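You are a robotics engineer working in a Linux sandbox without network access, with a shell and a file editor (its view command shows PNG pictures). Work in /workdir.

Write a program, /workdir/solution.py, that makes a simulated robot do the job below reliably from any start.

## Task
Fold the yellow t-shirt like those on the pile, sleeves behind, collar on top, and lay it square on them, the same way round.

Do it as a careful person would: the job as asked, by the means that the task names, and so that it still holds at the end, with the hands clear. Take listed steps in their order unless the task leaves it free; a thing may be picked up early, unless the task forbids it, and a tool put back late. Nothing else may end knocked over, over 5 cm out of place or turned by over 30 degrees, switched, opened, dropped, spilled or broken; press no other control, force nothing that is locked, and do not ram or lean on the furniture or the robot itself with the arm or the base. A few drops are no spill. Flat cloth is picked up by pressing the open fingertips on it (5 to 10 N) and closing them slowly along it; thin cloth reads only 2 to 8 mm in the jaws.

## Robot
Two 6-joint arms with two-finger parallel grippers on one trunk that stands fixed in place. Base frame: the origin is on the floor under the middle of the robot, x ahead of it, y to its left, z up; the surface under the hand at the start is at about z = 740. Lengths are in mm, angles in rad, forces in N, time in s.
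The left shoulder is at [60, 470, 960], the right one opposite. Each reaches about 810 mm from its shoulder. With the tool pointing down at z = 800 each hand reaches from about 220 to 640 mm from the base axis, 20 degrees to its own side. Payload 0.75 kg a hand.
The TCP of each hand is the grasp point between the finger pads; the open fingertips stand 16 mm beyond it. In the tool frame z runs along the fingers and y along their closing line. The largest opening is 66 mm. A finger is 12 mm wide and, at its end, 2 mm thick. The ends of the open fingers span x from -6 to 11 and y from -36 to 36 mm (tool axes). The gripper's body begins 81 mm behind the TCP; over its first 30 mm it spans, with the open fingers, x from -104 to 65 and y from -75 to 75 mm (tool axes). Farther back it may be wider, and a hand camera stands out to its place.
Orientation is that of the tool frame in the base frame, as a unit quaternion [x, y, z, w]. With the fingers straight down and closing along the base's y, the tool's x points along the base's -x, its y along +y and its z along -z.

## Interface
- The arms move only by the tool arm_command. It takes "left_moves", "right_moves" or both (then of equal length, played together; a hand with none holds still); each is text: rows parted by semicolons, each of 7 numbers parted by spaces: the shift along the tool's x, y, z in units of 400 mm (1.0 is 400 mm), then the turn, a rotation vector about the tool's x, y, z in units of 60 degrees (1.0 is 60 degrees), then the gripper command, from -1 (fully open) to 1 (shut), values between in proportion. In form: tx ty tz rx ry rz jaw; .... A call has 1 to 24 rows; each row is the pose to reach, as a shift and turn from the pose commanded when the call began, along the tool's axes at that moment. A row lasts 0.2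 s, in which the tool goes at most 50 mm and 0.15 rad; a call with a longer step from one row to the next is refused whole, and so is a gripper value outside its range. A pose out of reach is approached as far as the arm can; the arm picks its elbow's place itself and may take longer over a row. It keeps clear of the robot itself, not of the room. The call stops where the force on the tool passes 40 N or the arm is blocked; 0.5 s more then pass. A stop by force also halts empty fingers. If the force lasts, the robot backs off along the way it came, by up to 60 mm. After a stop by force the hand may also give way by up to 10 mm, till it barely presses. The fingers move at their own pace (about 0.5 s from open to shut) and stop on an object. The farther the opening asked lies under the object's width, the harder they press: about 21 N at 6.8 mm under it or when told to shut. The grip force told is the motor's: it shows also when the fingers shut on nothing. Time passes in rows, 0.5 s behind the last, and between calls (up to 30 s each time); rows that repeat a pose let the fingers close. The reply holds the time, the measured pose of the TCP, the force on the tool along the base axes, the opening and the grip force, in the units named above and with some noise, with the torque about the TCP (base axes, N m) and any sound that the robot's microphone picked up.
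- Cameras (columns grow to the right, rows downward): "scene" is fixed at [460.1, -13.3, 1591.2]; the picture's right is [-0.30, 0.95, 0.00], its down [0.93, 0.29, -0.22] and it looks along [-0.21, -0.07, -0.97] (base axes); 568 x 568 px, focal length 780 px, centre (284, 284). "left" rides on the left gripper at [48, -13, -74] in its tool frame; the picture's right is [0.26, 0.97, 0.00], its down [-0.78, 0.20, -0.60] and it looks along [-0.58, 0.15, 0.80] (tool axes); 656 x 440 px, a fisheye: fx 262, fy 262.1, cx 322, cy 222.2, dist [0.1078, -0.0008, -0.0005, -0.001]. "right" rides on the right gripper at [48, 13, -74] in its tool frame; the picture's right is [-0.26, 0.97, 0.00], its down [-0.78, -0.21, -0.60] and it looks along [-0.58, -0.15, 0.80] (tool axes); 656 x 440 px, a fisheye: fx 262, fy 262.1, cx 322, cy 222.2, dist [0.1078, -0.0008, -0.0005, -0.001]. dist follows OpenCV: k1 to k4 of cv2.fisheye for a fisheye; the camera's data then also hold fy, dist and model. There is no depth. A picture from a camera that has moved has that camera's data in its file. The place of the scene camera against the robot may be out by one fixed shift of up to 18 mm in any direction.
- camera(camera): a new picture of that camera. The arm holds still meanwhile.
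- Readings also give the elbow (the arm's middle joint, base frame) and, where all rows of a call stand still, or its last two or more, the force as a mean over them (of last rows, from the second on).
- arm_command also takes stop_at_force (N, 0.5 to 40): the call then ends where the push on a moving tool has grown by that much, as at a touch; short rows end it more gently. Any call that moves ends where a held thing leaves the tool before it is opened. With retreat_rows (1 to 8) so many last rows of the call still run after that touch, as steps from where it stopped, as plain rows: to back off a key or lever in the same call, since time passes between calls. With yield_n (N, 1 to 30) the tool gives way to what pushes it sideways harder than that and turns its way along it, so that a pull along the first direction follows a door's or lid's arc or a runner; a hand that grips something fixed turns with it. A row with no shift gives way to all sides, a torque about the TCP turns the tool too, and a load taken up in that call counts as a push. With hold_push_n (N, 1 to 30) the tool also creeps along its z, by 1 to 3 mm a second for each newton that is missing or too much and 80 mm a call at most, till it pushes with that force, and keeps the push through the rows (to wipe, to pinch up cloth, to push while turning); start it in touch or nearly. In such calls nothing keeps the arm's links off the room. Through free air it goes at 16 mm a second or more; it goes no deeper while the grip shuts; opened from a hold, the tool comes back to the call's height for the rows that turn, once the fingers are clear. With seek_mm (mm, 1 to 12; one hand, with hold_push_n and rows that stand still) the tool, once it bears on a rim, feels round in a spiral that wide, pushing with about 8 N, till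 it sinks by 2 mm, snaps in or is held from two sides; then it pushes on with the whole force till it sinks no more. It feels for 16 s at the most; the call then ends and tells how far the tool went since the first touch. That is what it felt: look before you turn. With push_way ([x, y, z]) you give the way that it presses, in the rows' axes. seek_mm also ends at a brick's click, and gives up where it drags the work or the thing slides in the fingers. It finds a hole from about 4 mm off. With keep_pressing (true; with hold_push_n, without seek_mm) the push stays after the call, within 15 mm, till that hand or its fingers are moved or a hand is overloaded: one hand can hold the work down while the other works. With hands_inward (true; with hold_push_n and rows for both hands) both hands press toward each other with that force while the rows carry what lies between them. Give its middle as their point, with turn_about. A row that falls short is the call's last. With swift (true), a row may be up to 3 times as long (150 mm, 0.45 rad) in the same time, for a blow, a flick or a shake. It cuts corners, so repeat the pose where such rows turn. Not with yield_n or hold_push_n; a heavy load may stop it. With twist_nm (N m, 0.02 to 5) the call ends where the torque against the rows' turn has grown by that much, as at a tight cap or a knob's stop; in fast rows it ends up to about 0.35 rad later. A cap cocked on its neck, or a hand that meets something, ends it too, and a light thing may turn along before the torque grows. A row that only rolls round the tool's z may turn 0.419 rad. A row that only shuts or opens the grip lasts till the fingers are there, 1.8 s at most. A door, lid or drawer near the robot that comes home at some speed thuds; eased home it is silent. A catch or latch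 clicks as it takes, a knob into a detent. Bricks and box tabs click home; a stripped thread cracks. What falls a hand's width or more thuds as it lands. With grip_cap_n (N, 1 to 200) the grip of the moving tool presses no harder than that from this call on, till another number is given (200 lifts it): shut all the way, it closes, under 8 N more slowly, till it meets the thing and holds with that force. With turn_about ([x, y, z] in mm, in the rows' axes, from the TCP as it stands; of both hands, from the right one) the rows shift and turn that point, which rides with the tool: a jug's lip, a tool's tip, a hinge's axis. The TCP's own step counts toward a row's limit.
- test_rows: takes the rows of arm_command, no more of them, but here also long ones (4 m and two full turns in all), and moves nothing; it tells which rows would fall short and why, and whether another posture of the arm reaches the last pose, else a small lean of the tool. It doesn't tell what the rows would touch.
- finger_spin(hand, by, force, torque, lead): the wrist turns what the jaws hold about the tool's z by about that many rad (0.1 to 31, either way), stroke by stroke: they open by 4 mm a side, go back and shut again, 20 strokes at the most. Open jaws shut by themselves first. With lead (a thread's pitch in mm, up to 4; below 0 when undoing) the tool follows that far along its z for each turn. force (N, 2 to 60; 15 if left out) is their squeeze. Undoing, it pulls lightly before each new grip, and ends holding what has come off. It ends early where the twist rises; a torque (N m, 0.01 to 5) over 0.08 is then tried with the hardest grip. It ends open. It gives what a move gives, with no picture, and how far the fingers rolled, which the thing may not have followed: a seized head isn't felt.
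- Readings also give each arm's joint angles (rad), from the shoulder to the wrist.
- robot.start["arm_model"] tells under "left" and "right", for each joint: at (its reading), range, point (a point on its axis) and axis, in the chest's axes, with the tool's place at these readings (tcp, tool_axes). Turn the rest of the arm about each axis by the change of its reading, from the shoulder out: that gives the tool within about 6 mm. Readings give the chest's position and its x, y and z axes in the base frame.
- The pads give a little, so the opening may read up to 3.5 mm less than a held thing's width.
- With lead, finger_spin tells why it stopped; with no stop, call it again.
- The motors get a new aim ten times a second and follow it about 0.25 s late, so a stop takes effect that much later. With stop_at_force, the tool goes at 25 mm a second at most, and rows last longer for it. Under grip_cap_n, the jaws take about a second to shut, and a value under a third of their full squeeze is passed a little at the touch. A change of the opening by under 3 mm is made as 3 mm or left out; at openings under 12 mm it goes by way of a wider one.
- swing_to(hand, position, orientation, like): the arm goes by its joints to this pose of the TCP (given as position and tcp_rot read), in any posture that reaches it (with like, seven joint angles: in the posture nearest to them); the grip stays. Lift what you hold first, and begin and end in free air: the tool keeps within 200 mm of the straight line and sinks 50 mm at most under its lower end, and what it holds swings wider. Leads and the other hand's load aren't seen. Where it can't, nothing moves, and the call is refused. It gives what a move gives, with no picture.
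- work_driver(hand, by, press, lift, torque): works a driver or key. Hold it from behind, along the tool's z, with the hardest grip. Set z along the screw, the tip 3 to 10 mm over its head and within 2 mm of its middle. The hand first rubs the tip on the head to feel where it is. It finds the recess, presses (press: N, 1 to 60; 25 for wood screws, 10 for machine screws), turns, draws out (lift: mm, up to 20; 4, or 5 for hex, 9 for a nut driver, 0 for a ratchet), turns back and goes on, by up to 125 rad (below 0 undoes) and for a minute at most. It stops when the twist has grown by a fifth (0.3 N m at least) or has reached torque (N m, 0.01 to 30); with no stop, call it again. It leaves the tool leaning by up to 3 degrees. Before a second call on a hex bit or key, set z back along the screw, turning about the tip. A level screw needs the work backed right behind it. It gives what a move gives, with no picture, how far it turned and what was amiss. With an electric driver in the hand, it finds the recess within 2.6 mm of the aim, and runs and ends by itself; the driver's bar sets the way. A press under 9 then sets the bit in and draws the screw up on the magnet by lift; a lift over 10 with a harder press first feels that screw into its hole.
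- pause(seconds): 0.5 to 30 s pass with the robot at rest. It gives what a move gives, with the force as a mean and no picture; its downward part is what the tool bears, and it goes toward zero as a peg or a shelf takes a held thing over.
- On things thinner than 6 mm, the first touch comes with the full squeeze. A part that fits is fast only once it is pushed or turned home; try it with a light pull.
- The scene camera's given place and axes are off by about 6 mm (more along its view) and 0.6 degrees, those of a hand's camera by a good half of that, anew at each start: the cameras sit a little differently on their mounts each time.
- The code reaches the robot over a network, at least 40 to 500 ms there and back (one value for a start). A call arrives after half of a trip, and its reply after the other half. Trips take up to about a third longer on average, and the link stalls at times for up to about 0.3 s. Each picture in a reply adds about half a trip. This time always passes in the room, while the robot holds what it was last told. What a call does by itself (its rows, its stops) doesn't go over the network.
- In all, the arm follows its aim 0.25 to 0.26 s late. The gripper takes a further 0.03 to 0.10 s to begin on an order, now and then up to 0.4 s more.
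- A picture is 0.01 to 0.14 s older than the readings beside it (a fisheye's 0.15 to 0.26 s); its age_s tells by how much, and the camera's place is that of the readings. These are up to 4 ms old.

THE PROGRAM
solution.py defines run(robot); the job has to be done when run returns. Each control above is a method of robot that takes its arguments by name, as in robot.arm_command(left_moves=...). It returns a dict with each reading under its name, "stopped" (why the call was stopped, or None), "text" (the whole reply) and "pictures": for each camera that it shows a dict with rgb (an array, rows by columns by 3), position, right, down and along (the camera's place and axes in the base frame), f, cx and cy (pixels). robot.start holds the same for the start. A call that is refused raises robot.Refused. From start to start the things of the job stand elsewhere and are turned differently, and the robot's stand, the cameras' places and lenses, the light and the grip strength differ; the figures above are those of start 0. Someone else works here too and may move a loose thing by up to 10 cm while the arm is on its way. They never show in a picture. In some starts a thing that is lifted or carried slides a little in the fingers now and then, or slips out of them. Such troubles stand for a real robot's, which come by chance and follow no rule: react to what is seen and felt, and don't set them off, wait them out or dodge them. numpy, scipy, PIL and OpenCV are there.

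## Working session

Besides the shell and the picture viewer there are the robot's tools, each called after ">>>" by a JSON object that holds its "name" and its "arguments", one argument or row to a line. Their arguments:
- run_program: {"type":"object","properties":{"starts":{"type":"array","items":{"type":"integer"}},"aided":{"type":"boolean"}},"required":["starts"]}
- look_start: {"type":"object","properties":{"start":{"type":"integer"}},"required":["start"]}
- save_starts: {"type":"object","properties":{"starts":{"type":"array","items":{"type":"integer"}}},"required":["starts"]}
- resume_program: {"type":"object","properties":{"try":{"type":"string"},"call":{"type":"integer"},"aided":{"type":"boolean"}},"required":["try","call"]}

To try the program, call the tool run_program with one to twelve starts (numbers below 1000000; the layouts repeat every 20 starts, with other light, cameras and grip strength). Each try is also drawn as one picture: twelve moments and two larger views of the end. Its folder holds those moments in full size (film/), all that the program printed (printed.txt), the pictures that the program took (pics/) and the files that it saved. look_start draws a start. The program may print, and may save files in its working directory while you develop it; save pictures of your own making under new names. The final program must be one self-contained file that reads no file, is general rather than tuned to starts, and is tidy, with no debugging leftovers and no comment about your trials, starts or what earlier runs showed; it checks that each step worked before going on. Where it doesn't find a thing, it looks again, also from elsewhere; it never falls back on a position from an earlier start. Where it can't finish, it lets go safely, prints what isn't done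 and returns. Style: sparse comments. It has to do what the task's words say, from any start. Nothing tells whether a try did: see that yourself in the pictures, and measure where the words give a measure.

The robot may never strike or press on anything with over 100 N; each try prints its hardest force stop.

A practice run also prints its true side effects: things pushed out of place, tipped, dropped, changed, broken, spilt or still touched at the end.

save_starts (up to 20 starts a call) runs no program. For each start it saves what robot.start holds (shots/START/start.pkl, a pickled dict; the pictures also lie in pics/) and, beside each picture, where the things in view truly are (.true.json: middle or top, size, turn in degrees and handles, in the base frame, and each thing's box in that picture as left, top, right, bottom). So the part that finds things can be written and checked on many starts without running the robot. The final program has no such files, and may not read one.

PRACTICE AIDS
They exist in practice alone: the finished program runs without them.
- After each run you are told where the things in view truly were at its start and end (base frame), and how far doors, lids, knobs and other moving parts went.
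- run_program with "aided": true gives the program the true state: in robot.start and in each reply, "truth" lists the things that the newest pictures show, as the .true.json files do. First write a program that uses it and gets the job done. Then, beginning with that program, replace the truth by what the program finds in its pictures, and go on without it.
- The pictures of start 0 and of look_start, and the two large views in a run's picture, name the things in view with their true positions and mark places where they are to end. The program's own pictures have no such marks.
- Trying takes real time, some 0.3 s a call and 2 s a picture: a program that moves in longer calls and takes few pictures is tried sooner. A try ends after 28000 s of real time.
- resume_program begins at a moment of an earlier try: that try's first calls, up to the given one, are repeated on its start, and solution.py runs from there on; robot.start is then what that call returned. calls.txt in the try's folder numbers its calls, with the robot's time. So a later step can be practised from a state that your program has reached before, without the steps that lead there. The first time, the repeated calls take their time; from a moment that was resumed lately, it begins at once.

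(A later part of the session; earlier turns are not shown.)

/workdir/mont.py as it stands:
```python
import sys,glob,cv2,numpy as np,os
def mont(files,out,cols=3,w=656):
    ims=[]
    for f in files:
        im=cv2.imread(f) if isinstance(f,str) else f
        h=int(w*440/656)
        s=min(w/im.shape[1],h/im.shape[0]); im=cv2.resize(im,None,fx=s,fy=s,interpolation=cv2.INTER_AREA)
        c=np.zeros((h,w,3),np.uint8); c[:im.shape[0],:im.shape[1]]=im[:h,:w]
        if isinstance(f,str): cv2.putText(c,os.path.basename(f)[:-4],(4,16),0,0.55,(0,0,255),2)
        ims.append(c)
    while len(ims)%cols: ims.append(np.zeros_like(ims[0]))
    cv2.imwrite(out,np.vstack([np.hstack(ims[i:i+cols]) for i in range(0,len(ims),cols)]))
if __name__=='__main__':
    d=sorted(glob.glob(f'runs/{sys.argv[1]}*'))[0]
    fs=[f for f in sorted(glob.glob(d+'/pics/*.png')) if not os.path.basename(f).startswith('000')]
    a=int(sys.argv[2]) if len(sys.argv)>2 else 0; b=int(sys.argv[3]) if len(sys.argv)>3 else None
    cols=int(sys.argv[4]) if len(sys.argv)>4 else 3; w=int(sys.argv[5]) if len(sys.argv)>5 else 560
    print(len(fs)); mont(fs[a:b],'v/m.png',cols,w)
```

View /workdir/v/a.png

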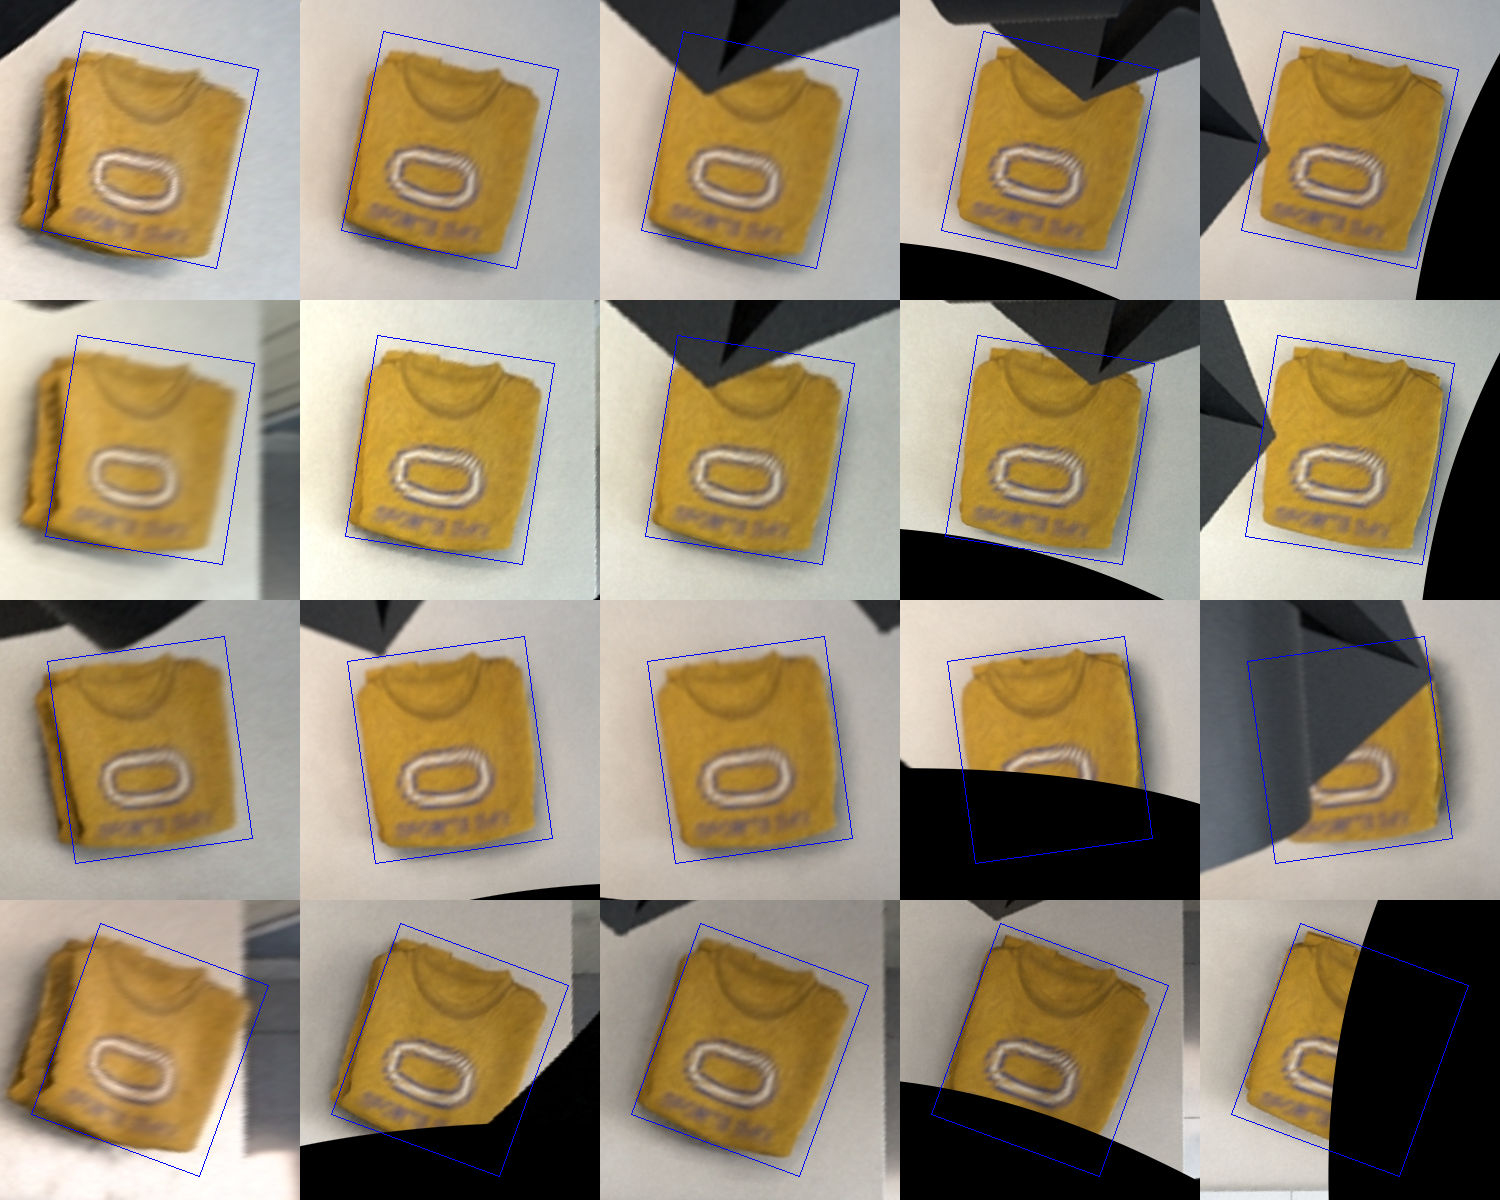

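```bash
cd /workdir; ls; ls src exp runs | head -80
```

```text
cal1.py
cal2.py
exp
mock.py
mont.py
pics
runs
shots
solution.py
src
start0
tools.py
v
exp:
e2.py
e3.py
e4.py
e5.py

runs:
002_start1
003_start0
004_start0
005_start0
005_start12
005_start13
005_start7
006_start1
006_start12
006_start17
006_start18
006_start3
006_start7
007_start12
007_start17
007_start18
007_start3
008_start0
008_start10
008_start13
008_start17
008_start4
008_start5

src:
a_base.py
b_cam.py
cam.py
core0.py
edges.py
```

```bash
cd /workdir; cat src/a_base.py; cat src/b_cam.py
```

```text
"""Open a crumpled t-shirt, fold it and lay it on the pile."""
import cv2
import numpy as np
from scipy import ndimage, optimize
from scipy.spatial.transform import Rotation as Rot

HANDS = ('left', 'right')
SIDE = {'left': 1.0, 'right': -1.0}
OTHER = {'left': 'right', 'right': 'left'}
OPEN, SHUT = -1.0, 1.0
TABLE = 740.0
UP = np.array([0.0, 0.0, 1.0])


def vec(*a):
    return np.array(a, float)


def norm(v):
    return np.linalg.norm(v, axis=-1)


def unit(v):
    return np.asarray(v, float) / (norm(v) + 1e-12)


def polar(degrees):
    return vec(np.cos(np.radians(degrees)), np.sin(np.radians(degrees)))


def bearing(v):
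    return np.degrees(np.arctan2(v[1], v[0]))


def wrap(degrees, period=360.0):
    return (degrees + period / 2) % period - period / 2


def at(xy, z):
    return vec(xy[0], xy[1], z)


# ---------------------------------------------------------------- the arms' geometry

def aim(yaw=0.0, tilt=0.0, spin=0.0):
    """Fingers down, leaned by tilt toward the bearing yaw, then spun about themselves (degrees)."""
    return Rot.from_euler('ZYZ', [yaw, 180.0 - tilt, -spin], degrees=True)


def shoulder(h):
    return vec(60.0, 470.0 * SIDE[h], 960.0)


def heading(h, p):
    return bearing(np.asarray(p)[:2] - shoulder(h)[:2])


def arm_angles(w):
    """Angles of upper arm and forearm from the vertical, for a wrist at w from the shoulder."""
    d = norm(w)
    upper = np.arctan2(norm(w[..., :2]), w[..., 2]) - np.arccos(np.clip((d * d + 3575.0) / (611.8 * d), -1, 1))
    return upper, upper + np.arccos(np.clip((d * d - 183575.0) / 183540.0, -1, 1))


def reaches(h, p, z):
    """Whether the arm gets its TCP to p with the fingers along z (one direction or many), its wrist bent down."""
    w = p - 200.0 * z - shoulder(h)
    upper, fore = arm_angles(w)
    out = (w[..., :2] * z[..., :2]).sum(-1) / norm(w[..., :2])
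    along, below = out * np.sin(fore) + z[..., 2] * np.cos(fore), out * np.cos(fore) - z[..., 2] * np.sin(fore)
    return (norm(w) > 130.0) & (norm(w) < 590.0) & (upper < 1.38) & (along > -0.5) & (below > 0.22)


def leaned(h, p, r):
    """The reachable pose nearest (p, r): the fingers lean away from the shoulder, then the hand draws in."""
    out = at(polar(heading(h, p)), 0.0)
    turns = Rot.from_rotvec(np.radians(np.arange(0.0, 130.0, 0.5))[:, None] * np.cross(out, UP))
    fingers = turns.apply(r.as_matrix()[:, 2])
    for back in np.arange(0.0, 400.0, 2.0):
        ok = reaches(h, p - back * out, fingers)
        if ok.any():
            return p - back * out, turns[int(np.argmax(ok))] * r
    return p, r


def jacobian(h, p, r):
    """Shift of the TCP and turn of the tool (6 x 6) for a radian of each joint."""
    z, s = r.as_matrix()[:, 2], shoulder(h)
    wrist = p - 200.0 * z
    upper, fore = arm_angles(wrist - s)
    out = at(polar(heading(h, wrist)), 0.0)
    elbow = s + 305.9 * (np.sin(upper) * out + np.cos(upper) * UP)
    side, forearm = np.cross(UP, out), np.sin(fore) * out + np.cos(fore) * UP
    axes = np.array([UP, side, side, forearm, unit(np.cross(forearm, z)), z])
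    return np.hstack([np.cross(axes, p - np.array([s, s, elbow, wrist, wrist, wrist])), axes]).T


# ---------------------------------------------------------------- cameras

class View:
    """A hand camera's picture with its pose; pixels to rays and back."""

    def __init__(self, pic, hand, tool):
        self.rgb, self.hand = np.ascontiguousarray(pic['rgb']), hand
        self.read_at = np.array(pic['position'], float)
        self.read_axes = Rot.from_matrix(np.array([pic['right'], pic['down'], pic['along']], float).T).as_matrix()
        self.at, self.axes = self.read_at, self.read_axes
        self.f, self.c, self.dist = vec(pic['f'], pic['fy']), vec(pic['cx'], pic['cy']), pic['dist']
        self.tcp, self.jacobian = tool[0], jacobian(hand, *tool)

    def correct(self, error):
        """error: six joint offsets, then the camera's turn and shift on its mount."""
        shift, turn = np.split(self.jacobian @ error[:6], 2)
        self.at = self.read_at + shift + np.cross(turn, self.read_at - self.tcp) + self.read_axes @ error[9:]
        self.axes = cv2.Rodrigues(turn + self.read_axes @ error[6:9])[0] @ self.read_axes
        return self

    def _bend(self, t):
        return t * np.polyval([*self.dist[::-1], 1.0], t * t)

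    def pixel(self, pts):
        v = (np.asarray(pts, float) - self.at) @ self.axes
        r = norm(v[..., :2])[..., None] + 1e-9
        return v[..., :2] / r * self._bend(np.minimum(np.arctan2(r, v[..., 2:]), 1.6)) * self.f + self.c

    def own_ray(self, px):
        u = (np.asarray(px, float) - self.c) / self.f
        r, grid = norm(u)[..., None] + 1e-9, np.linspace(0, 1.6, 400)
        t = np.interp(r, self._bend(grid), grid)
        return np.concatenate([u / r * np.sin(t), np.cos(t)], -1)

    def on_level(self, px, z):
        d = self.own_ray(px) @ self.axes.T
        return (self.at + d * (z - self.at[2]) / np.minimum(d[..., 2:], -1e-3))[..., :2]


def yellow(rgb):
    """Cloth pixels: far less blue than red and green."""
    c = cv2.GaussianBlur(rgb, (0, 0), 0.7).astype(np.float32)
    return (c[..., 2] < 0.62 * c[..., 1] - 3) & (c[..., 0] > 0.97 * c[..., 1]) & (c[..., 0] > 30)


def clear_of_fingers(view):
    """The part of the picture that the shut fingers and the lens's rim leave free."""
    rows, cols = np.indices(view.rgb.shape[:2])
    across = (cols - view.c[0]) * SIDE[view.hand]
    highest = np.where(across < 0, 150 - 0.2 * across, 150 + 0.5 * across)
    lowest = np.where(across < 0, 185 - 0.4 * across, 175 + 0.75 * across)
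    red = cv2.GaussianBlur(view.rgb[..., 0], (0, 0), 1.0)
    dark = (red < 0.33 * np.percentile(red[:150, 150:-150], 85)) & (rows > highest) & ~yellow(view.rgb)
    hidden = np.maximum.accumulate(ndimage.binary_opening(dark, iterations=2) | (rows > lowest), 0)
    return ~ndimage.binary_dilation(hidden, iterations=5) & (np.hypot(cols - view.c[0], rows - view.c[1]) < 312)


def sample(img, px):
    return ndimage.map_coordinates(img, np.moveaxis(px[..., ::-1], -1, 0), order=1, mode='nearest')


def table_edges(view):
    """Pixels on the near, far, left and right edge of the table top, by side (0 to 3)."""
    free = clear_of_fingers(view) & ~ndimage.binary_dilation(yellow(view.rgb), iterations=6)
    lg = np.log(cv2.GaussianBlur(view.rgb.astype(np.float32), (0, 0), 1.1) + 10.0)
    spot = view.on_level(np.dstack(np.indices(free.shape)[::-1])[::4, ::4], TABLE)
    middle = free[::4, ::4] & (np.abs(spot[..., 0] - 500) < 250) & (np.abs(spot[..., 1]) < 400)
    if middle.sum() < 30:
        return {}
    grey = lg @ np.float32([0.75, 0.25, 0.0])
    gx, gy = cv2.Sobel(grey, -1, 1, 0) / 8, cv2.Sobel(grey, -1, 0, 1) / 8
    r, c = np.nonzero((cv2.Canny(np.int16(gx * 4000), np.int16(gy * 4000), 60, 100, L2gradient=True) > 0) & free)
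    px, d = np.stack([c, r], 1).astype(float), np.stack([gx[r, c], gy[r, c]], 1)
    d /= norm(d)[:, None]
    a, b, e = (sample(np.exp(grey), px + (k + 0.7) * d) - sample(np.exp(grey), px + (k - 0.7) * d) for k in (-1, 0, 1))
    px += d * np.clip((a - e) / np.minimum(2 * (a - 2 * b + e), -1e-6), -1.5, 1.5)[:, None]
    tone = np.stack([sample(lg[..., k], px + 4 * d) for k in range(3)], 1) - np.median(lg[::4, ::4][middle], 0)
    keep = (tone.mean(1) > -0.7) & (np.abs(tone[:, 0] - tone[:, 1]) < 0.06) & (np.abs(tone[:, 0] - tone[:, 2]) < 0.13)
    px, d = px[keep], d[keep]
    p = view.on_level(px, TABLE)
    run = view.on_level(px + d[:, ::-1] * (1, -1), TABLE) - p
    run /= norm(run)[:, None] + 1e-9
    inward = view.on_level(px + d, TABLE) - p
    inward -= run * (inward * run).sum(1, keepdims=True)
    found = {}
    for side, (lo, hi) in enumerate([(110, 330), (700, 1100), (280, 850), (-950, -400)]):
        axis, sign = side // 2, (1, -1, -1, 1)[side]
        ok = ((inward[:, axis] * sign > 0) & (np.abs(run[:, axis]) < 0.35) & (p[:, axis] > lo) & (p[:, axis] < hi)
              & (np.abs(p[:, 1 - axis] - (520, 0)[1 - axis]) < (450, 900)[1 - axis]))
        if ok.sum() < 35:
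            continue
        rays = view.own_ray(px[ok]) @ view.axes.T
        i, j = np.random.default_rng(0).integers(len(rays), size=(2, 300))
        n = np.cross(rays[i], rays[j])
        n /= norm(n)[:, None] + 1e-9
        hits = (np.abs(n @ rays.T) < 0.004) & ((np.abs(n[:, 1 - axis]) < 0.15) & (i != j))[:, None]
        best = hits[np.argmax(hits.sum(1))]
        if best.sum() >= 35:
            found[side] = px[ok][best]
    return found


def calibrate(views):
    """Fit both arms' errors so that the table's edges are the same straight lines in all views.

    Returns the errors by hand and the places of the near, far, left and right edge.
    """
    lines = []
    for v in views:
        for side, px in table_edges(v).items():
            px = px[np.argsort(px[:, np.argmax(px.std(0))])]
            rays = v.own_ray(px)
            n = np.linalg.svd(rays, full_matrices=False)[2][2]
            rays = rays[[len(px) // 8, -len(px) // 8]]
            lines.append((v, side, rays - np.outer(rays @ n, n), np.median(v.on_level(px, TABLE)[:, side // 2]), px))
    edges = [np.median([l[3] for l in lines if l[1] == side] or [usual]) for side, usual in enumerate((250, 800, 400, -500))]
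    spread = np.tile(np.r_[np.radians([0.7, 0.7, 0.7, 2.0, 2.0, 2.5]), np.full(3, np.radians(0.25)), np.full(3, 2.5)], 2)

    def misses(x):
        error = dict(zip(HANDS, np.split(x[4:] * spread, 2)))
        for v in views:
            v.correct(error[v.hand])
        axes = [at(polar(x[0]), 0.0), at(polar(x[0] + 90), 0.0)]
        return np.array([rays @ v.axes.T @ unit(np.cross(axes[side // 2] * (edges[side] + 10 * x[side]) + TABLE * UP - v.at, axes[1 - side // 2]))
                         for v, side, rays, *_ in lines if side > 0]).ravel()

    def cost(x, scale):
        m = misses(x) / scale
        return np.r_[np.sign(m) * np.sqrt(np.log1p(m * m)) * 1.5, x[4:], x[0] / 3, x[1:4] / 20]

    x = np.zeros(28)
    for scale in (0.03, 0.008, 0.003, 0.0018):
        x = optimize.least_squares(cost, x, args=(scale,), max_nfev=15).x
    miss = np.abs(misses(x))
    near = [np.median(v.on_level(px, TABLE)[:, 0]) for v, side, _, _, px in lines if side == 0]
    edges = vec(np.median(near or [edges[0]]), *(edges[1:] + 10 * x[1:4]))
    return dict(zip(HANDS, np.split(x[4:] * spread, 2))), edges, miss
```

```bash
cd /workdir; cat src/core0.py; cat tools.py; cat exp/e5.py; cat mock.py
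```

```text
import time
import numpy as np
import cv2
from scipy import ndimage, optimize
from scipy.spatial.transform import Rotation as Rot

HANDS = ('left', 'right')
SIDE = {'left': 1.0, 'right': -1.0}
OTHER = {'left': 'right', 'right': 'left'}
OPEN, SHUT = -1.0, 1.0
TABLE = 740.0
T0 = time.time()
LOG = []


def log(*a):
    with open('log.txt', 'a') as f:
        print(*a, file=f)


def vec(*a):
    return np.array(a, float)


def unit(v):
    return np.asarray(v, float) / (np.linalg.norm(v) + 1e-12)


def aim(yaw=0.0, tilt=0.0, spin=0.0):
    """Fingers down, leaned by tilt toward the heading yaw, then spun about themselves (degrees)."""
    return Rot.from_euler('ZYZ', [yaw, 180.0 - tilt, -spin], degrees=True)


def shoulder(hand):
    return vec(60.0, 470.0 * SIDE[hand], 960.0)


def heading(h, p):
    d = np.asarray(p)[:2] - shoulder(h)[:2]
    return np.degrees(np.arctan2(d[1], d[0]))


def reaches(h, p, z):
    """Whether the arm gets its TCP to p with the fingers along z (one direction or many), its wrist bent downward."""
    w = p - 200.0 * z - shoulder(h)
    d, flat = np.linalg.norm(w, axis=-1), np.hypot(w[..., 0], w[..., 1])
    upper = np.arctan2(flat, w[..., 2]) - np.arccos(np.clip((d * d + 3575.0) / (611.8 * d), -1, 1))
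    fore = upper + np.arccos(np.clip((d * d - 183575.0) / 183540.0, -1, 1))
    out = (w[..., 0] * z[..., 0] + w[..., 1] * z[..., 1]) / flat
    along, below = out * np.sin(fore) + z[..., 2] * np.cos(fore), out * np.cos(fore) - z[..., 2] * np.sin(fore)
    return (d > 130.0) & (d < 592.0) & (upper < 1.39) & (along > -0.52) & (below > 0.22)


def leaned(h, p, r):
    """The reachable pose nearest (p, r): the fingers lean away from the shoulder, then the hand draws in."""
    a = np.radians(heading(h, p))
    turns = Rot.from_rotvec(np.radians(np.arange(0.0, 130.0, 0.5))[:, None] * vec(np.sin(a), -np.cos(a), 0))
    zs = turns.apply(r.as_matrix()[:, 2])
    for back in np.arange(0.0, 400.0, 2.0):
        q = p - back * vec(np.cos(a), np.sin(a), 0)
        ok = reaches(h, q, zs)
        if ok.any():
            return q, turns[int(np.argmax(ok))] * r
    return p, r


class Rig:
    def __init__(self, robot):
        self.robot, self.now = robot, robot.start
        self.cmd = {h: self.pose(h) for h in HANDS}
        self.want = {h: self.cmd[h][1] for h in HANDS}
        self.jaw = {h: OPEN if self.width(h) > 30 else SHUT for h in HANDS}

    def pose(self, h):
        return vec(*self.now[h + '_position']), Rot.from_quat(self.now[h + '_tcp_rot'])

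    def pos(self, h):
        return vec(*self.now[h + '_position'])

    def force(self, h):
        return vec(*self.now.get(h + '_mean force', self.now[h + '_contact_force']))

    def width(self, h):
        return self.now[h + '_grip_width']

    def rows(self, plan, **opts):
        n = len(next(iter(plan.values())))
        for a in range(0, n, 24):
            kw = dict(opts)
            for h, rows in plan.items():
                p0, r0 = self.cmd[h]
                text = []
                for p, r, jaw in rows[a:a + 24]:
                    v = [*(r0.inv().apply(p - p0) / 400.0), *((r0.inv() * r).as_rotvec() / (np.pi / 3)), jaw]
                    text.append(' '.join(f'{x:.5f}' for x in v))
                kw[h + '_moves'] = ';'.join(text)
            self.now = self.robot.arm_command(**kw)
            odd = {k: v for k, v in self.now.items() if k not in KNOWN and v}
            if odd:
                log('   odd', odd)
            for h, rows in plan.items():
                p, r, self.jaw[h] = rows[a:a + 24][-1]
                self.cmd[h] = (p, r)
            if self.now['stopped'] or any(np.linalg.norm(self.pos(h) - self.cmd[h][0]) > 40 for h in plan):
                log('STOP', self.now['stopped'], {h: (self.pos(h).round(), self.cmd[h][0].round()) for h in plan})
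                for h in plan:
                    self.cmd[h] = self.pose(h)
                    self.want[h] = self.cmd[h][1]
                return False
        return True

    def plan(self, ways, step=45.0, turn=0.14, hold=0):
        """ways: hand -> list of (position, rotation, jaw), None for unchanged; the lists are of equal length."""
        ways = {h: w if isinstance(w, list) else [w] for h, w in ways.items()}
        at = {h: (*self.cmd[h], self.jaw[h]) for h in ways}
        plan = {h: [] for h in ways}

        def pieces(a, b, slack=1.0):
            need = max(max(np.linalg.norm(b[h][0] - a[h][0]) / step, (a[h][1].inv() * b[h][1]).magnitude() / turn) for h in a)
            n = max(1, int(np.ceil(need / slack)))
            return [{h: (a[h][0] + (b[h][0] - a[h][0]) * s, a[h][1] * Rot.from_rotvec((a[h][1].inv() * b[h][1]).as_rotvec() * s), b[h][2])
                     for h in a} for s in np.arange(1, n + 1) / n]

        wish = {h: (self.cmd[h][0], self.want[h], self.jaw[h]) for h in ways}
        for i in range(len(next(iter(ways.values())))):
            to = {}
            for h, w in ways.items():
                p, r, jaw = [b if a is None else a for a, b in zip(list(w[i]) + [None] * 2, wish[h])]
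                to[h] = (leaned(h, np.asarray(p, float), r)[0], r, jaw)
                self.want[h] = r
                if np.linalg.norm(to[h][0] - p) > 1:
                    log('   drawn in', h, np.round(p), to[h][0].round())
            for mid in pieces(wish, to):
                mid = {h: (*leaned(h, p, r), jaw) for h, (p, r, jaw) in mid.items()}
                for row in pieces(at, mid, 1.05):
                    for h in ways:
                        plan[h].append(row[h])
                at = mid
            wish = to
        for h in ways:
            plan[h] += [plan[h][-1]] * hold
        return plan

    def go(self, ways, step=45.0, turn=0.14, hold=0, **opts):
        return self.rows(self.plan(ways, step, turn, hold), **opts)

    def grip(self, jaws, n=1, **opts):
        return self.rows({h: [(*self.cmd[h], self.jaw[h] + (j - self.jaw[h]) * k / n) for k in range(1, n + 1)] for h, j in jaws.items()}, **opts)

    def shot(self, cam):
        r = self.robot.camera(camera=cam)
        log('   shot', cam, [round(x, 4) for x in self.now.get(cam + '_joint angles', [])])
        return r['pictures'][cam]

    def say(self, tag=''):
        s = f"[{self.now['clock']:.1f} {time.time()-T0:.0f}s] {tag}"
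        for h in HANDS:
            s += f" | {h[0]} {np.round(self.pos(h)).astype(int)} d{np.round(self.pos(h)-self.cmd[h][0]).astype(int)} F{np.round(self.force(h)).astype(int)} w{self.width(h)}"
        log(s)
        for t in self.now.get('truth', []):
            if t['name'] == 'yellow t-shirt':
                log('     own', np.array(t['own_corners']).astype(int).tolist(), 'neck', np.array(t['neck']).astype(int).tolist(), 'open', t['lies_open'], 'top', t['top_z'])


KNOWN = {'stopped', 'text', 'truth', 'pictures', 'clock', 'chest position', 'chest axes'} | {h + k for h in HANDS for k in ('_position', '_tcp_rot', '_contact_force', '_mean force', '_moment', '_grip_width', '_grip_force', '_joint angles', '_elbow', " joints allow a turn about the tool's z of")}


def shirt(g):
    return [x for x in g.now['truth'] if x['name'] == 'yellow t-shirt'][0]


def own(g):
    return np.array(shirt(g)['own_corners'])


def radial(h, p, tilt=0, spin=0):
    return leaned(h, np.asarray(p, float), aim(heading(h, p), tilt, spin))[1]


def pinch(g, spots, opening=OPEN, depth=8, n=5):
    way = {}
    for h, (xy, r) in spots.items():
        tip = vec(xy[0], xy[1], TABLE)
        r = r or radial(h, tip + vec(0, 0, 5), 10)
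        p = tip - 16 * r.as_matrix()[:, 2]
        way[h] = [(p + vec(0, 0, 70), r, opening), (p + vec(0, 0, 15), r, opening), (p - vec(0, 0, depth), r, opening)]
    plan = g.plan(way, hold=1)
    for h in plan:
        p, r, _ = plan[h][-1]
        plan[h] += [(p - vec(0, 0, 0.2 * k), r, opening + (SHUT - opening) * k / n) for k in range(1, n + 1)]
        plan[h] += [plan[h][-1]] * 2
    g.rows(plan)
    g.say('pinched')
import json,glob,cv2,numpy as np,pickle,os,sys
np.set_printoptions(linewidth=200,suppress=True,legacy='1.25')
def log(*a): pass
for _f in sorted(glob.glob('/workdir/src/[a-y]_*.py')): exec(compile(open(_f).read(),_f,'exec'))
from mont import mont
def ortho(v,z=741,x=(100,900),y=(-800,700),s=2.0,grid=True):
    X,Y=np.meshgrid(np.arange(x[1],x[0],-s),np.arange(y[1],y[0],-s),indexing='ij')
    px=v.pixel(np.stack([X,Y,np.full_like(X,z)],-1)).astype(np.float32)
    im=cv2.remap(v.rgb,px[...,0],px[...,1],cv2.INTER_LINEAR)[:,:,::-1].copy()
    if grid:
        for a in range(int(np.ceil(x[0]/100))*100,int(x[1]),100):
            for b in range(int(np.ceil(y[0]/100))*100,int(y[1]),100):
                cv2.circle(im,(int((y[1]-b)/s),int((x[1]-a)/s)),2 if b==0 or a==400 else 1,(0,0,255),-1)
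    return im
def load(png):
    d=json.load(open(png[:-4]+'.json')); d['rgb']=cv2.imread(png)[:,:,::-1]
    h='left' if 'left' in os.path.basename(png) else 'right'; s=SIDE[h]
    A=Rot.from_matrix(np.array([d['right'],d['down'],d['along']]).T)
    M=Rot.from_matrix(np.array([[0.257*s,0.966,0],[-0.778,0.207*s,-0.596],[-0.576,0.153*s,0.803]]).T)
    R=A*M.inv(); p=np.array(d['position'])-R.apply([48.4,-13.3*s,-73.7])
    return View(d,h,(p,R))

def run(robot):
    g = Rig(robot)
    g.shot('scene')
    P = [((380, 330, 1230), 90, 20), ((300, 380, 1250), 70, 15), ((430, 300, 1150), 90, 15), ((300, 200, 1150), 30, 10), ((260, 300, 1250), 0, 10),
         ((450, 200, 1000), 30, 10), ((550, 200, 900), 30, 20), ((350, 250, 900), 0, 0), ((450, 430, 1050), 0, 0), ((450, 430, 1050), 90, 0), ((380, 330, 1230), 90, 20)]
    for p, yaw, tilt in P:
        g.go({h: (vec(p[0], p[1] * SIDE[h], p[2]), aim(-yaw * SIDE[h], tilt), SHUT) for h in HANDS}, hold=1); g.say(str(p))
        g.shot('left'); g.shot('right')
    g.shot('scene')
import pickle,sys,numpy as np,runpy,os,copy,json
from scipy.spatial.transform import Rotation as Rot
class Refused(Exception): pass
class Mock:
    Refused=Refused
    def __init__(s,n=12):
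        s.start=pickle.load(open(f'/workdir/shots/{n}/start.pkl','rb'))
        s.start['truth']=json.load(open(f'/workdir/shots/{n}/pics/000_scene.true.json'))['things']
        s.st=dict(s.start); s.t=0; s.n=0
    def arm_command(s,**k):
        s.st=dict(s.st); s.n+=1
        for h in ('left','right'):
            if h+'_moves' not in k: continue
            rows=np.array([[float(x) for x in r.split()] for r in k[h+'_moves'].split(';')])
            assert len(rows)<=24 and rows.shape[1]==7 and abs(rows[:,6]).max()<=1
            P=np.vstack([np.zeros(3),rows[:,:3]*400]); R=Rot.from_rotvec(np.vstack([np.zeros(3),rows[:,3:6]*np.pi/3]))
            m=3 if k.get('swift') else 1
            assert np.linalg.norm(np.diff(P,axis=0),axis=1).max()<=50*m and (R[:-1].inv()*R[1:]).magnitude().max()<=0.15*m,'step'
            r0=Rot.from_quat(s.st[h+'_tcp_rot'])
            s.st[h+'_position']=list(np.array(s.st[h+'_position'])+r0.apply(P[-1])); s.st[h+'_tcp_rot']=list((r0*R[-1]).as_quat())
            s.st[h+'_grip_width']=max(4.0,33*(1-rows[-1,6]))
        s.t+=len(rows)*0.2+0.6; s.st['clock']=s.t
        return s.st
    def camera(s,camera): return {'pictures':s.start['pictures'],'truth':s.start['truth']}
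    def pause(s,seconds): s.t+=seconds; return s.st
if __name__=='__main__':
    os.makedirs('/tmp/mock',exist_ok=True); os.chdir('/tmp/mock')
    if os.path.exists('log.txt'): os.remove('log.txt')
    m=Mock(int(sys.argv[1]) if len(sys.argv)>1 else 12); runpy.run_path('/workdir/solution.py')['run'](m); print('ok',m.t,m.n)
```

View /workdir/start0/pics/000_scene.png

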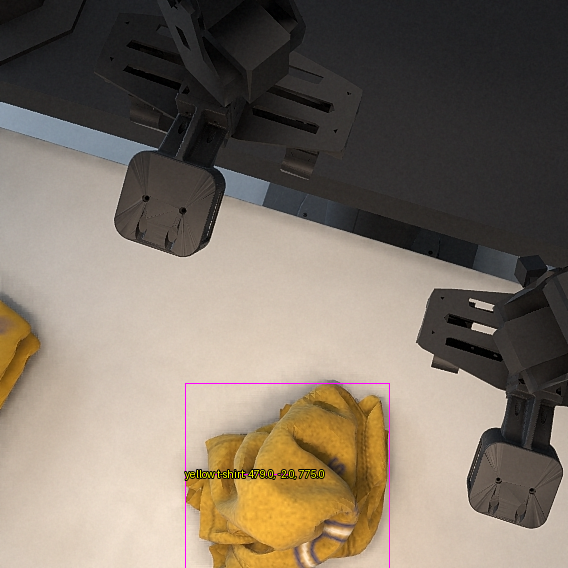

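```bash
cd /workdir; ls runs/007_start12 runs/007_start12/pics runs/007_start12/film| head -70; cat mont.py; cat cal2.py; cat exp/e4.py; cat shots/0/pics/000_scene.true.json | head -c 2500
```

```text
runs/007_start12:
calls.txt
film
film.png
log.txt
pics
printed.txt
solution.py

runs/007_start12/film:
00_0s.png
01_7s.png
02_13s.png
03_17s.png
04_29s.png
05_34s.png
06_40s.png
07_51s.png
08_55s.png
09_61s.png
10_65s.png
11_66s.png

runs/007_start12/pics:
000_left.json
000_left.png
000_right.json
000_right.png
000_scene.json
000_scene.png
009_scene.json
009_scene.png
013_left.json
013_left.png
016_left.json
016_left.png
017_scene.json
017_scene.png
021_scene.json
021_scene.png
026_left.json
026_left.png
027_right.json
027_right.png
028_scene.json
028_scene.png
import sys,glob,cv2,numpy as np,os
def mont(files,out,cols=3,w=656):
    ims=[]
    for f in files:
        im=cv2.imread(f) if isinstance(f,str) else f
        h=int(w*440/656)
        s=min(w/im.shape[1],h/im.shape[0]); im=cv2.resize(im,None,fx=s,fy=s,interpolation=cv2.INTER_AREA)
        c=np.zeros((h,w,3),np.uint8); c[:im.shape[0],:im.shape[1]]=im[:h,:w]
        if isinstance(f,str): cv2.putText(c,os.path.basename(f)[:-4],(4,16),0,0.55,(0,0,255),2)
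        ims.append(c)
    while len(ims)%cols: ims.append(np.zeros_like(ims[0]))
    cv2.imwrite(out,np.vstack([np.hstack(ims[i:i+cols]) for i in range(0,len(ims),cols)]))
if __name__=='__main__':
    d=sorted(glob.glob(f'runs/{sys.argv[1]}*'))[0]
    fs=[f for f in sorted(glob.glob(d+'/pics/*.png')) if not os.path.basename(f).startswith('000')]
    a=int(sys.argv[2]) if len(sys.argv)>2 else 0; b=int(sys.argv[3]) if len(sys.argv)>3 else None
    cols=int(sys.argv[4]) if len(sys.argv)>4 else 3; w=int(sys.argv[5]) if len(sys.argv)>5 else 560
    print(len(fs)); mont(fs[a:b],'v/m.png',cols,w)
from tools import *
import time
TR={0:(491,-426,-102),5:(479,-408,-99),13:(425,-195,-82),17:(395,-525,-110),4:(466,-347,-94),10:(469,-354,-71)}
rows=[]
for s in TR:
    V=[load(f) for f in sorted(glob.glob(f'runs/008_start{s}/pics/*.png'))[4:-1]]
    t=time.time(); err,edges,miss=calibrate(V)
    print(s,round(time.time()-t,1),'s',edges.round(),'miss deg med/90',np.degrees(np.percentile(miss,[50,90])).round(2),len(miss))
    for h in HANDS:
        e=err[h]; p=vec(450,100*SIDE[h],756)
        print('   ',h,np.degrees(e[:9]).round(1),e[9:].round(1),'tcp err',(jacobian(h,p,aim(-45*SIDE[h],10))@e[:6])[:3].round(1))
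    x,y,a=TR[s]; ims=[]
    for i in (6,7,9,17,19):
        im=ortho(V[i],781,(x-180,x+180),(y-180,y+180),1.2,False)
        c=np.array([[(u*107.5*polar(a)+w*122*polar(a+90))] for u,w in ((1,1),(1,-1),(-1,-1),(-1,1))])[:,0]
        cv2.polylines(im,[np.int32(150-c[:,::-1]/1.2)],True,(255,0,0),1); ims.append(im[:300,:300])
    rows.append(np.hstack(ims))
cv2.imwrite('v/a.png',np.vstack(rows[:4]))

def run(robot):
    g = Rig(robot)
    c = vec(*shirt(g)['centre'])
    R = radial('left', vec(c[0], c[1], 800), 20)
    g.go({'left': (vec(c[0], c[1], 950), R), 'right': (vec(330, -400, 1150), aim(40, 10))})
    g.go({'left': (vec(c[0], c[1], 810), R)}, step=25)
    g.grip({'left': SHUT}); g.say('shut')
    g.go({'left': (vec(420, 50, 1150), aim(-50, 30))}); g.say('up')
    k = int(np.argmin(own(g)[:, 2])); drop = 1150 - own(g)[k, 2]
    g.go({'left': [(vec(420, 20, 735 + drop), None), (vec(420, 250, 850), aim(-35, 20))]}); g.say('laid')
    g.go({'left': [(None, None, OPEN), (vec(420, 250, 870), None, OPEN), (vec(350, 420, 1150), aim(-60, 20))]})
    g.shot('scene')
    o = own(g); c = vec(*shirt(g)['centre'])
    pinch(g, {'right': (o[k, :2] + 12 * unit(c[:2] - o[k, :2]), None)})
    g.go({'right': [(vec(420, -30, 1000), None), (vec(420, 30, 1370), aim(50, 70))]}, hold=3); g.say('up2')
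    g.shot('left')
    k2 = k ^ 1; drop = 1370 - own(g)[:, 2].min()
    g.go({'right': [(vec(400, 110, 1330), aim(60, 80)), (vec(400, 110, 735 + drop), None), (vec(380, -280, 900), aim(35, 20))]}); g.say('laid2')
    g.shot('left'); g.shot('scene')
    o = own(g); c = vec(*shirt(g)['centre'])
    pinch(g, {'left': (o[k2, :2] + 12 * unit(c[:2] - o[k2, :2]), None)})
    g.go({'left': (vec(560, 330, 1200), aim(-20, 40)), 'right': (vec(560, -130, 1200), aim(30, 40))}, hold=3); g.say('spread')
    g.shot('scene')
    g.go({'left': (vec(560, 350, 1200), aim(-20, 40)), 'right': (vec(560, -150, 1200), aim(30, 40))}, hold=3); g.say('spread')
    g.go({'left': [(vec(650, 350, 1100), aim(-20, 40)), (vec(280, 350, 780), aim(-20, 10))], 'right': [(vec(650, -140, 1100), aim(30, 40)), (vec(280, -140, 780), aim(30, 10))]}, hold=1); g.say('laid3')
    g.go({'left': [(None, None, OPEN), (vec(280, 350, 800), None, OPEN), (vec(300, 450, 1200), aim(-60, 0))], 'right': [(None, None, OPEN), (vec(280, -140, 800), None, OPEN), (vec(300, -300, 1200), aim(60, 0))]}); g.say('free')
    g.shot('left'); g.shot('right'); g.shot('scene')
{"time_s": 0.0, "things": [{"name": "yellow t-shirt", "centre": [479.0, -2.0, 775.0], "corners": [[363.0, 52.0, 744.0], [505.0, -112.0, 743.0], [590.0, -52.0, 747.0], [507.0, 88.0, 750.0]], "top_z": 868.0, "own_corners": [[399.0, -7.0, 742.0], [472.0, 20.0, 741.0], [508.0, -98.0, 741.0], [410.0, 63.0, 743.0]], "lies_open": 0.17, "neck": [578.0, -42.0, 742.0], "box": [185, 383, 389, 568]}]}
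```

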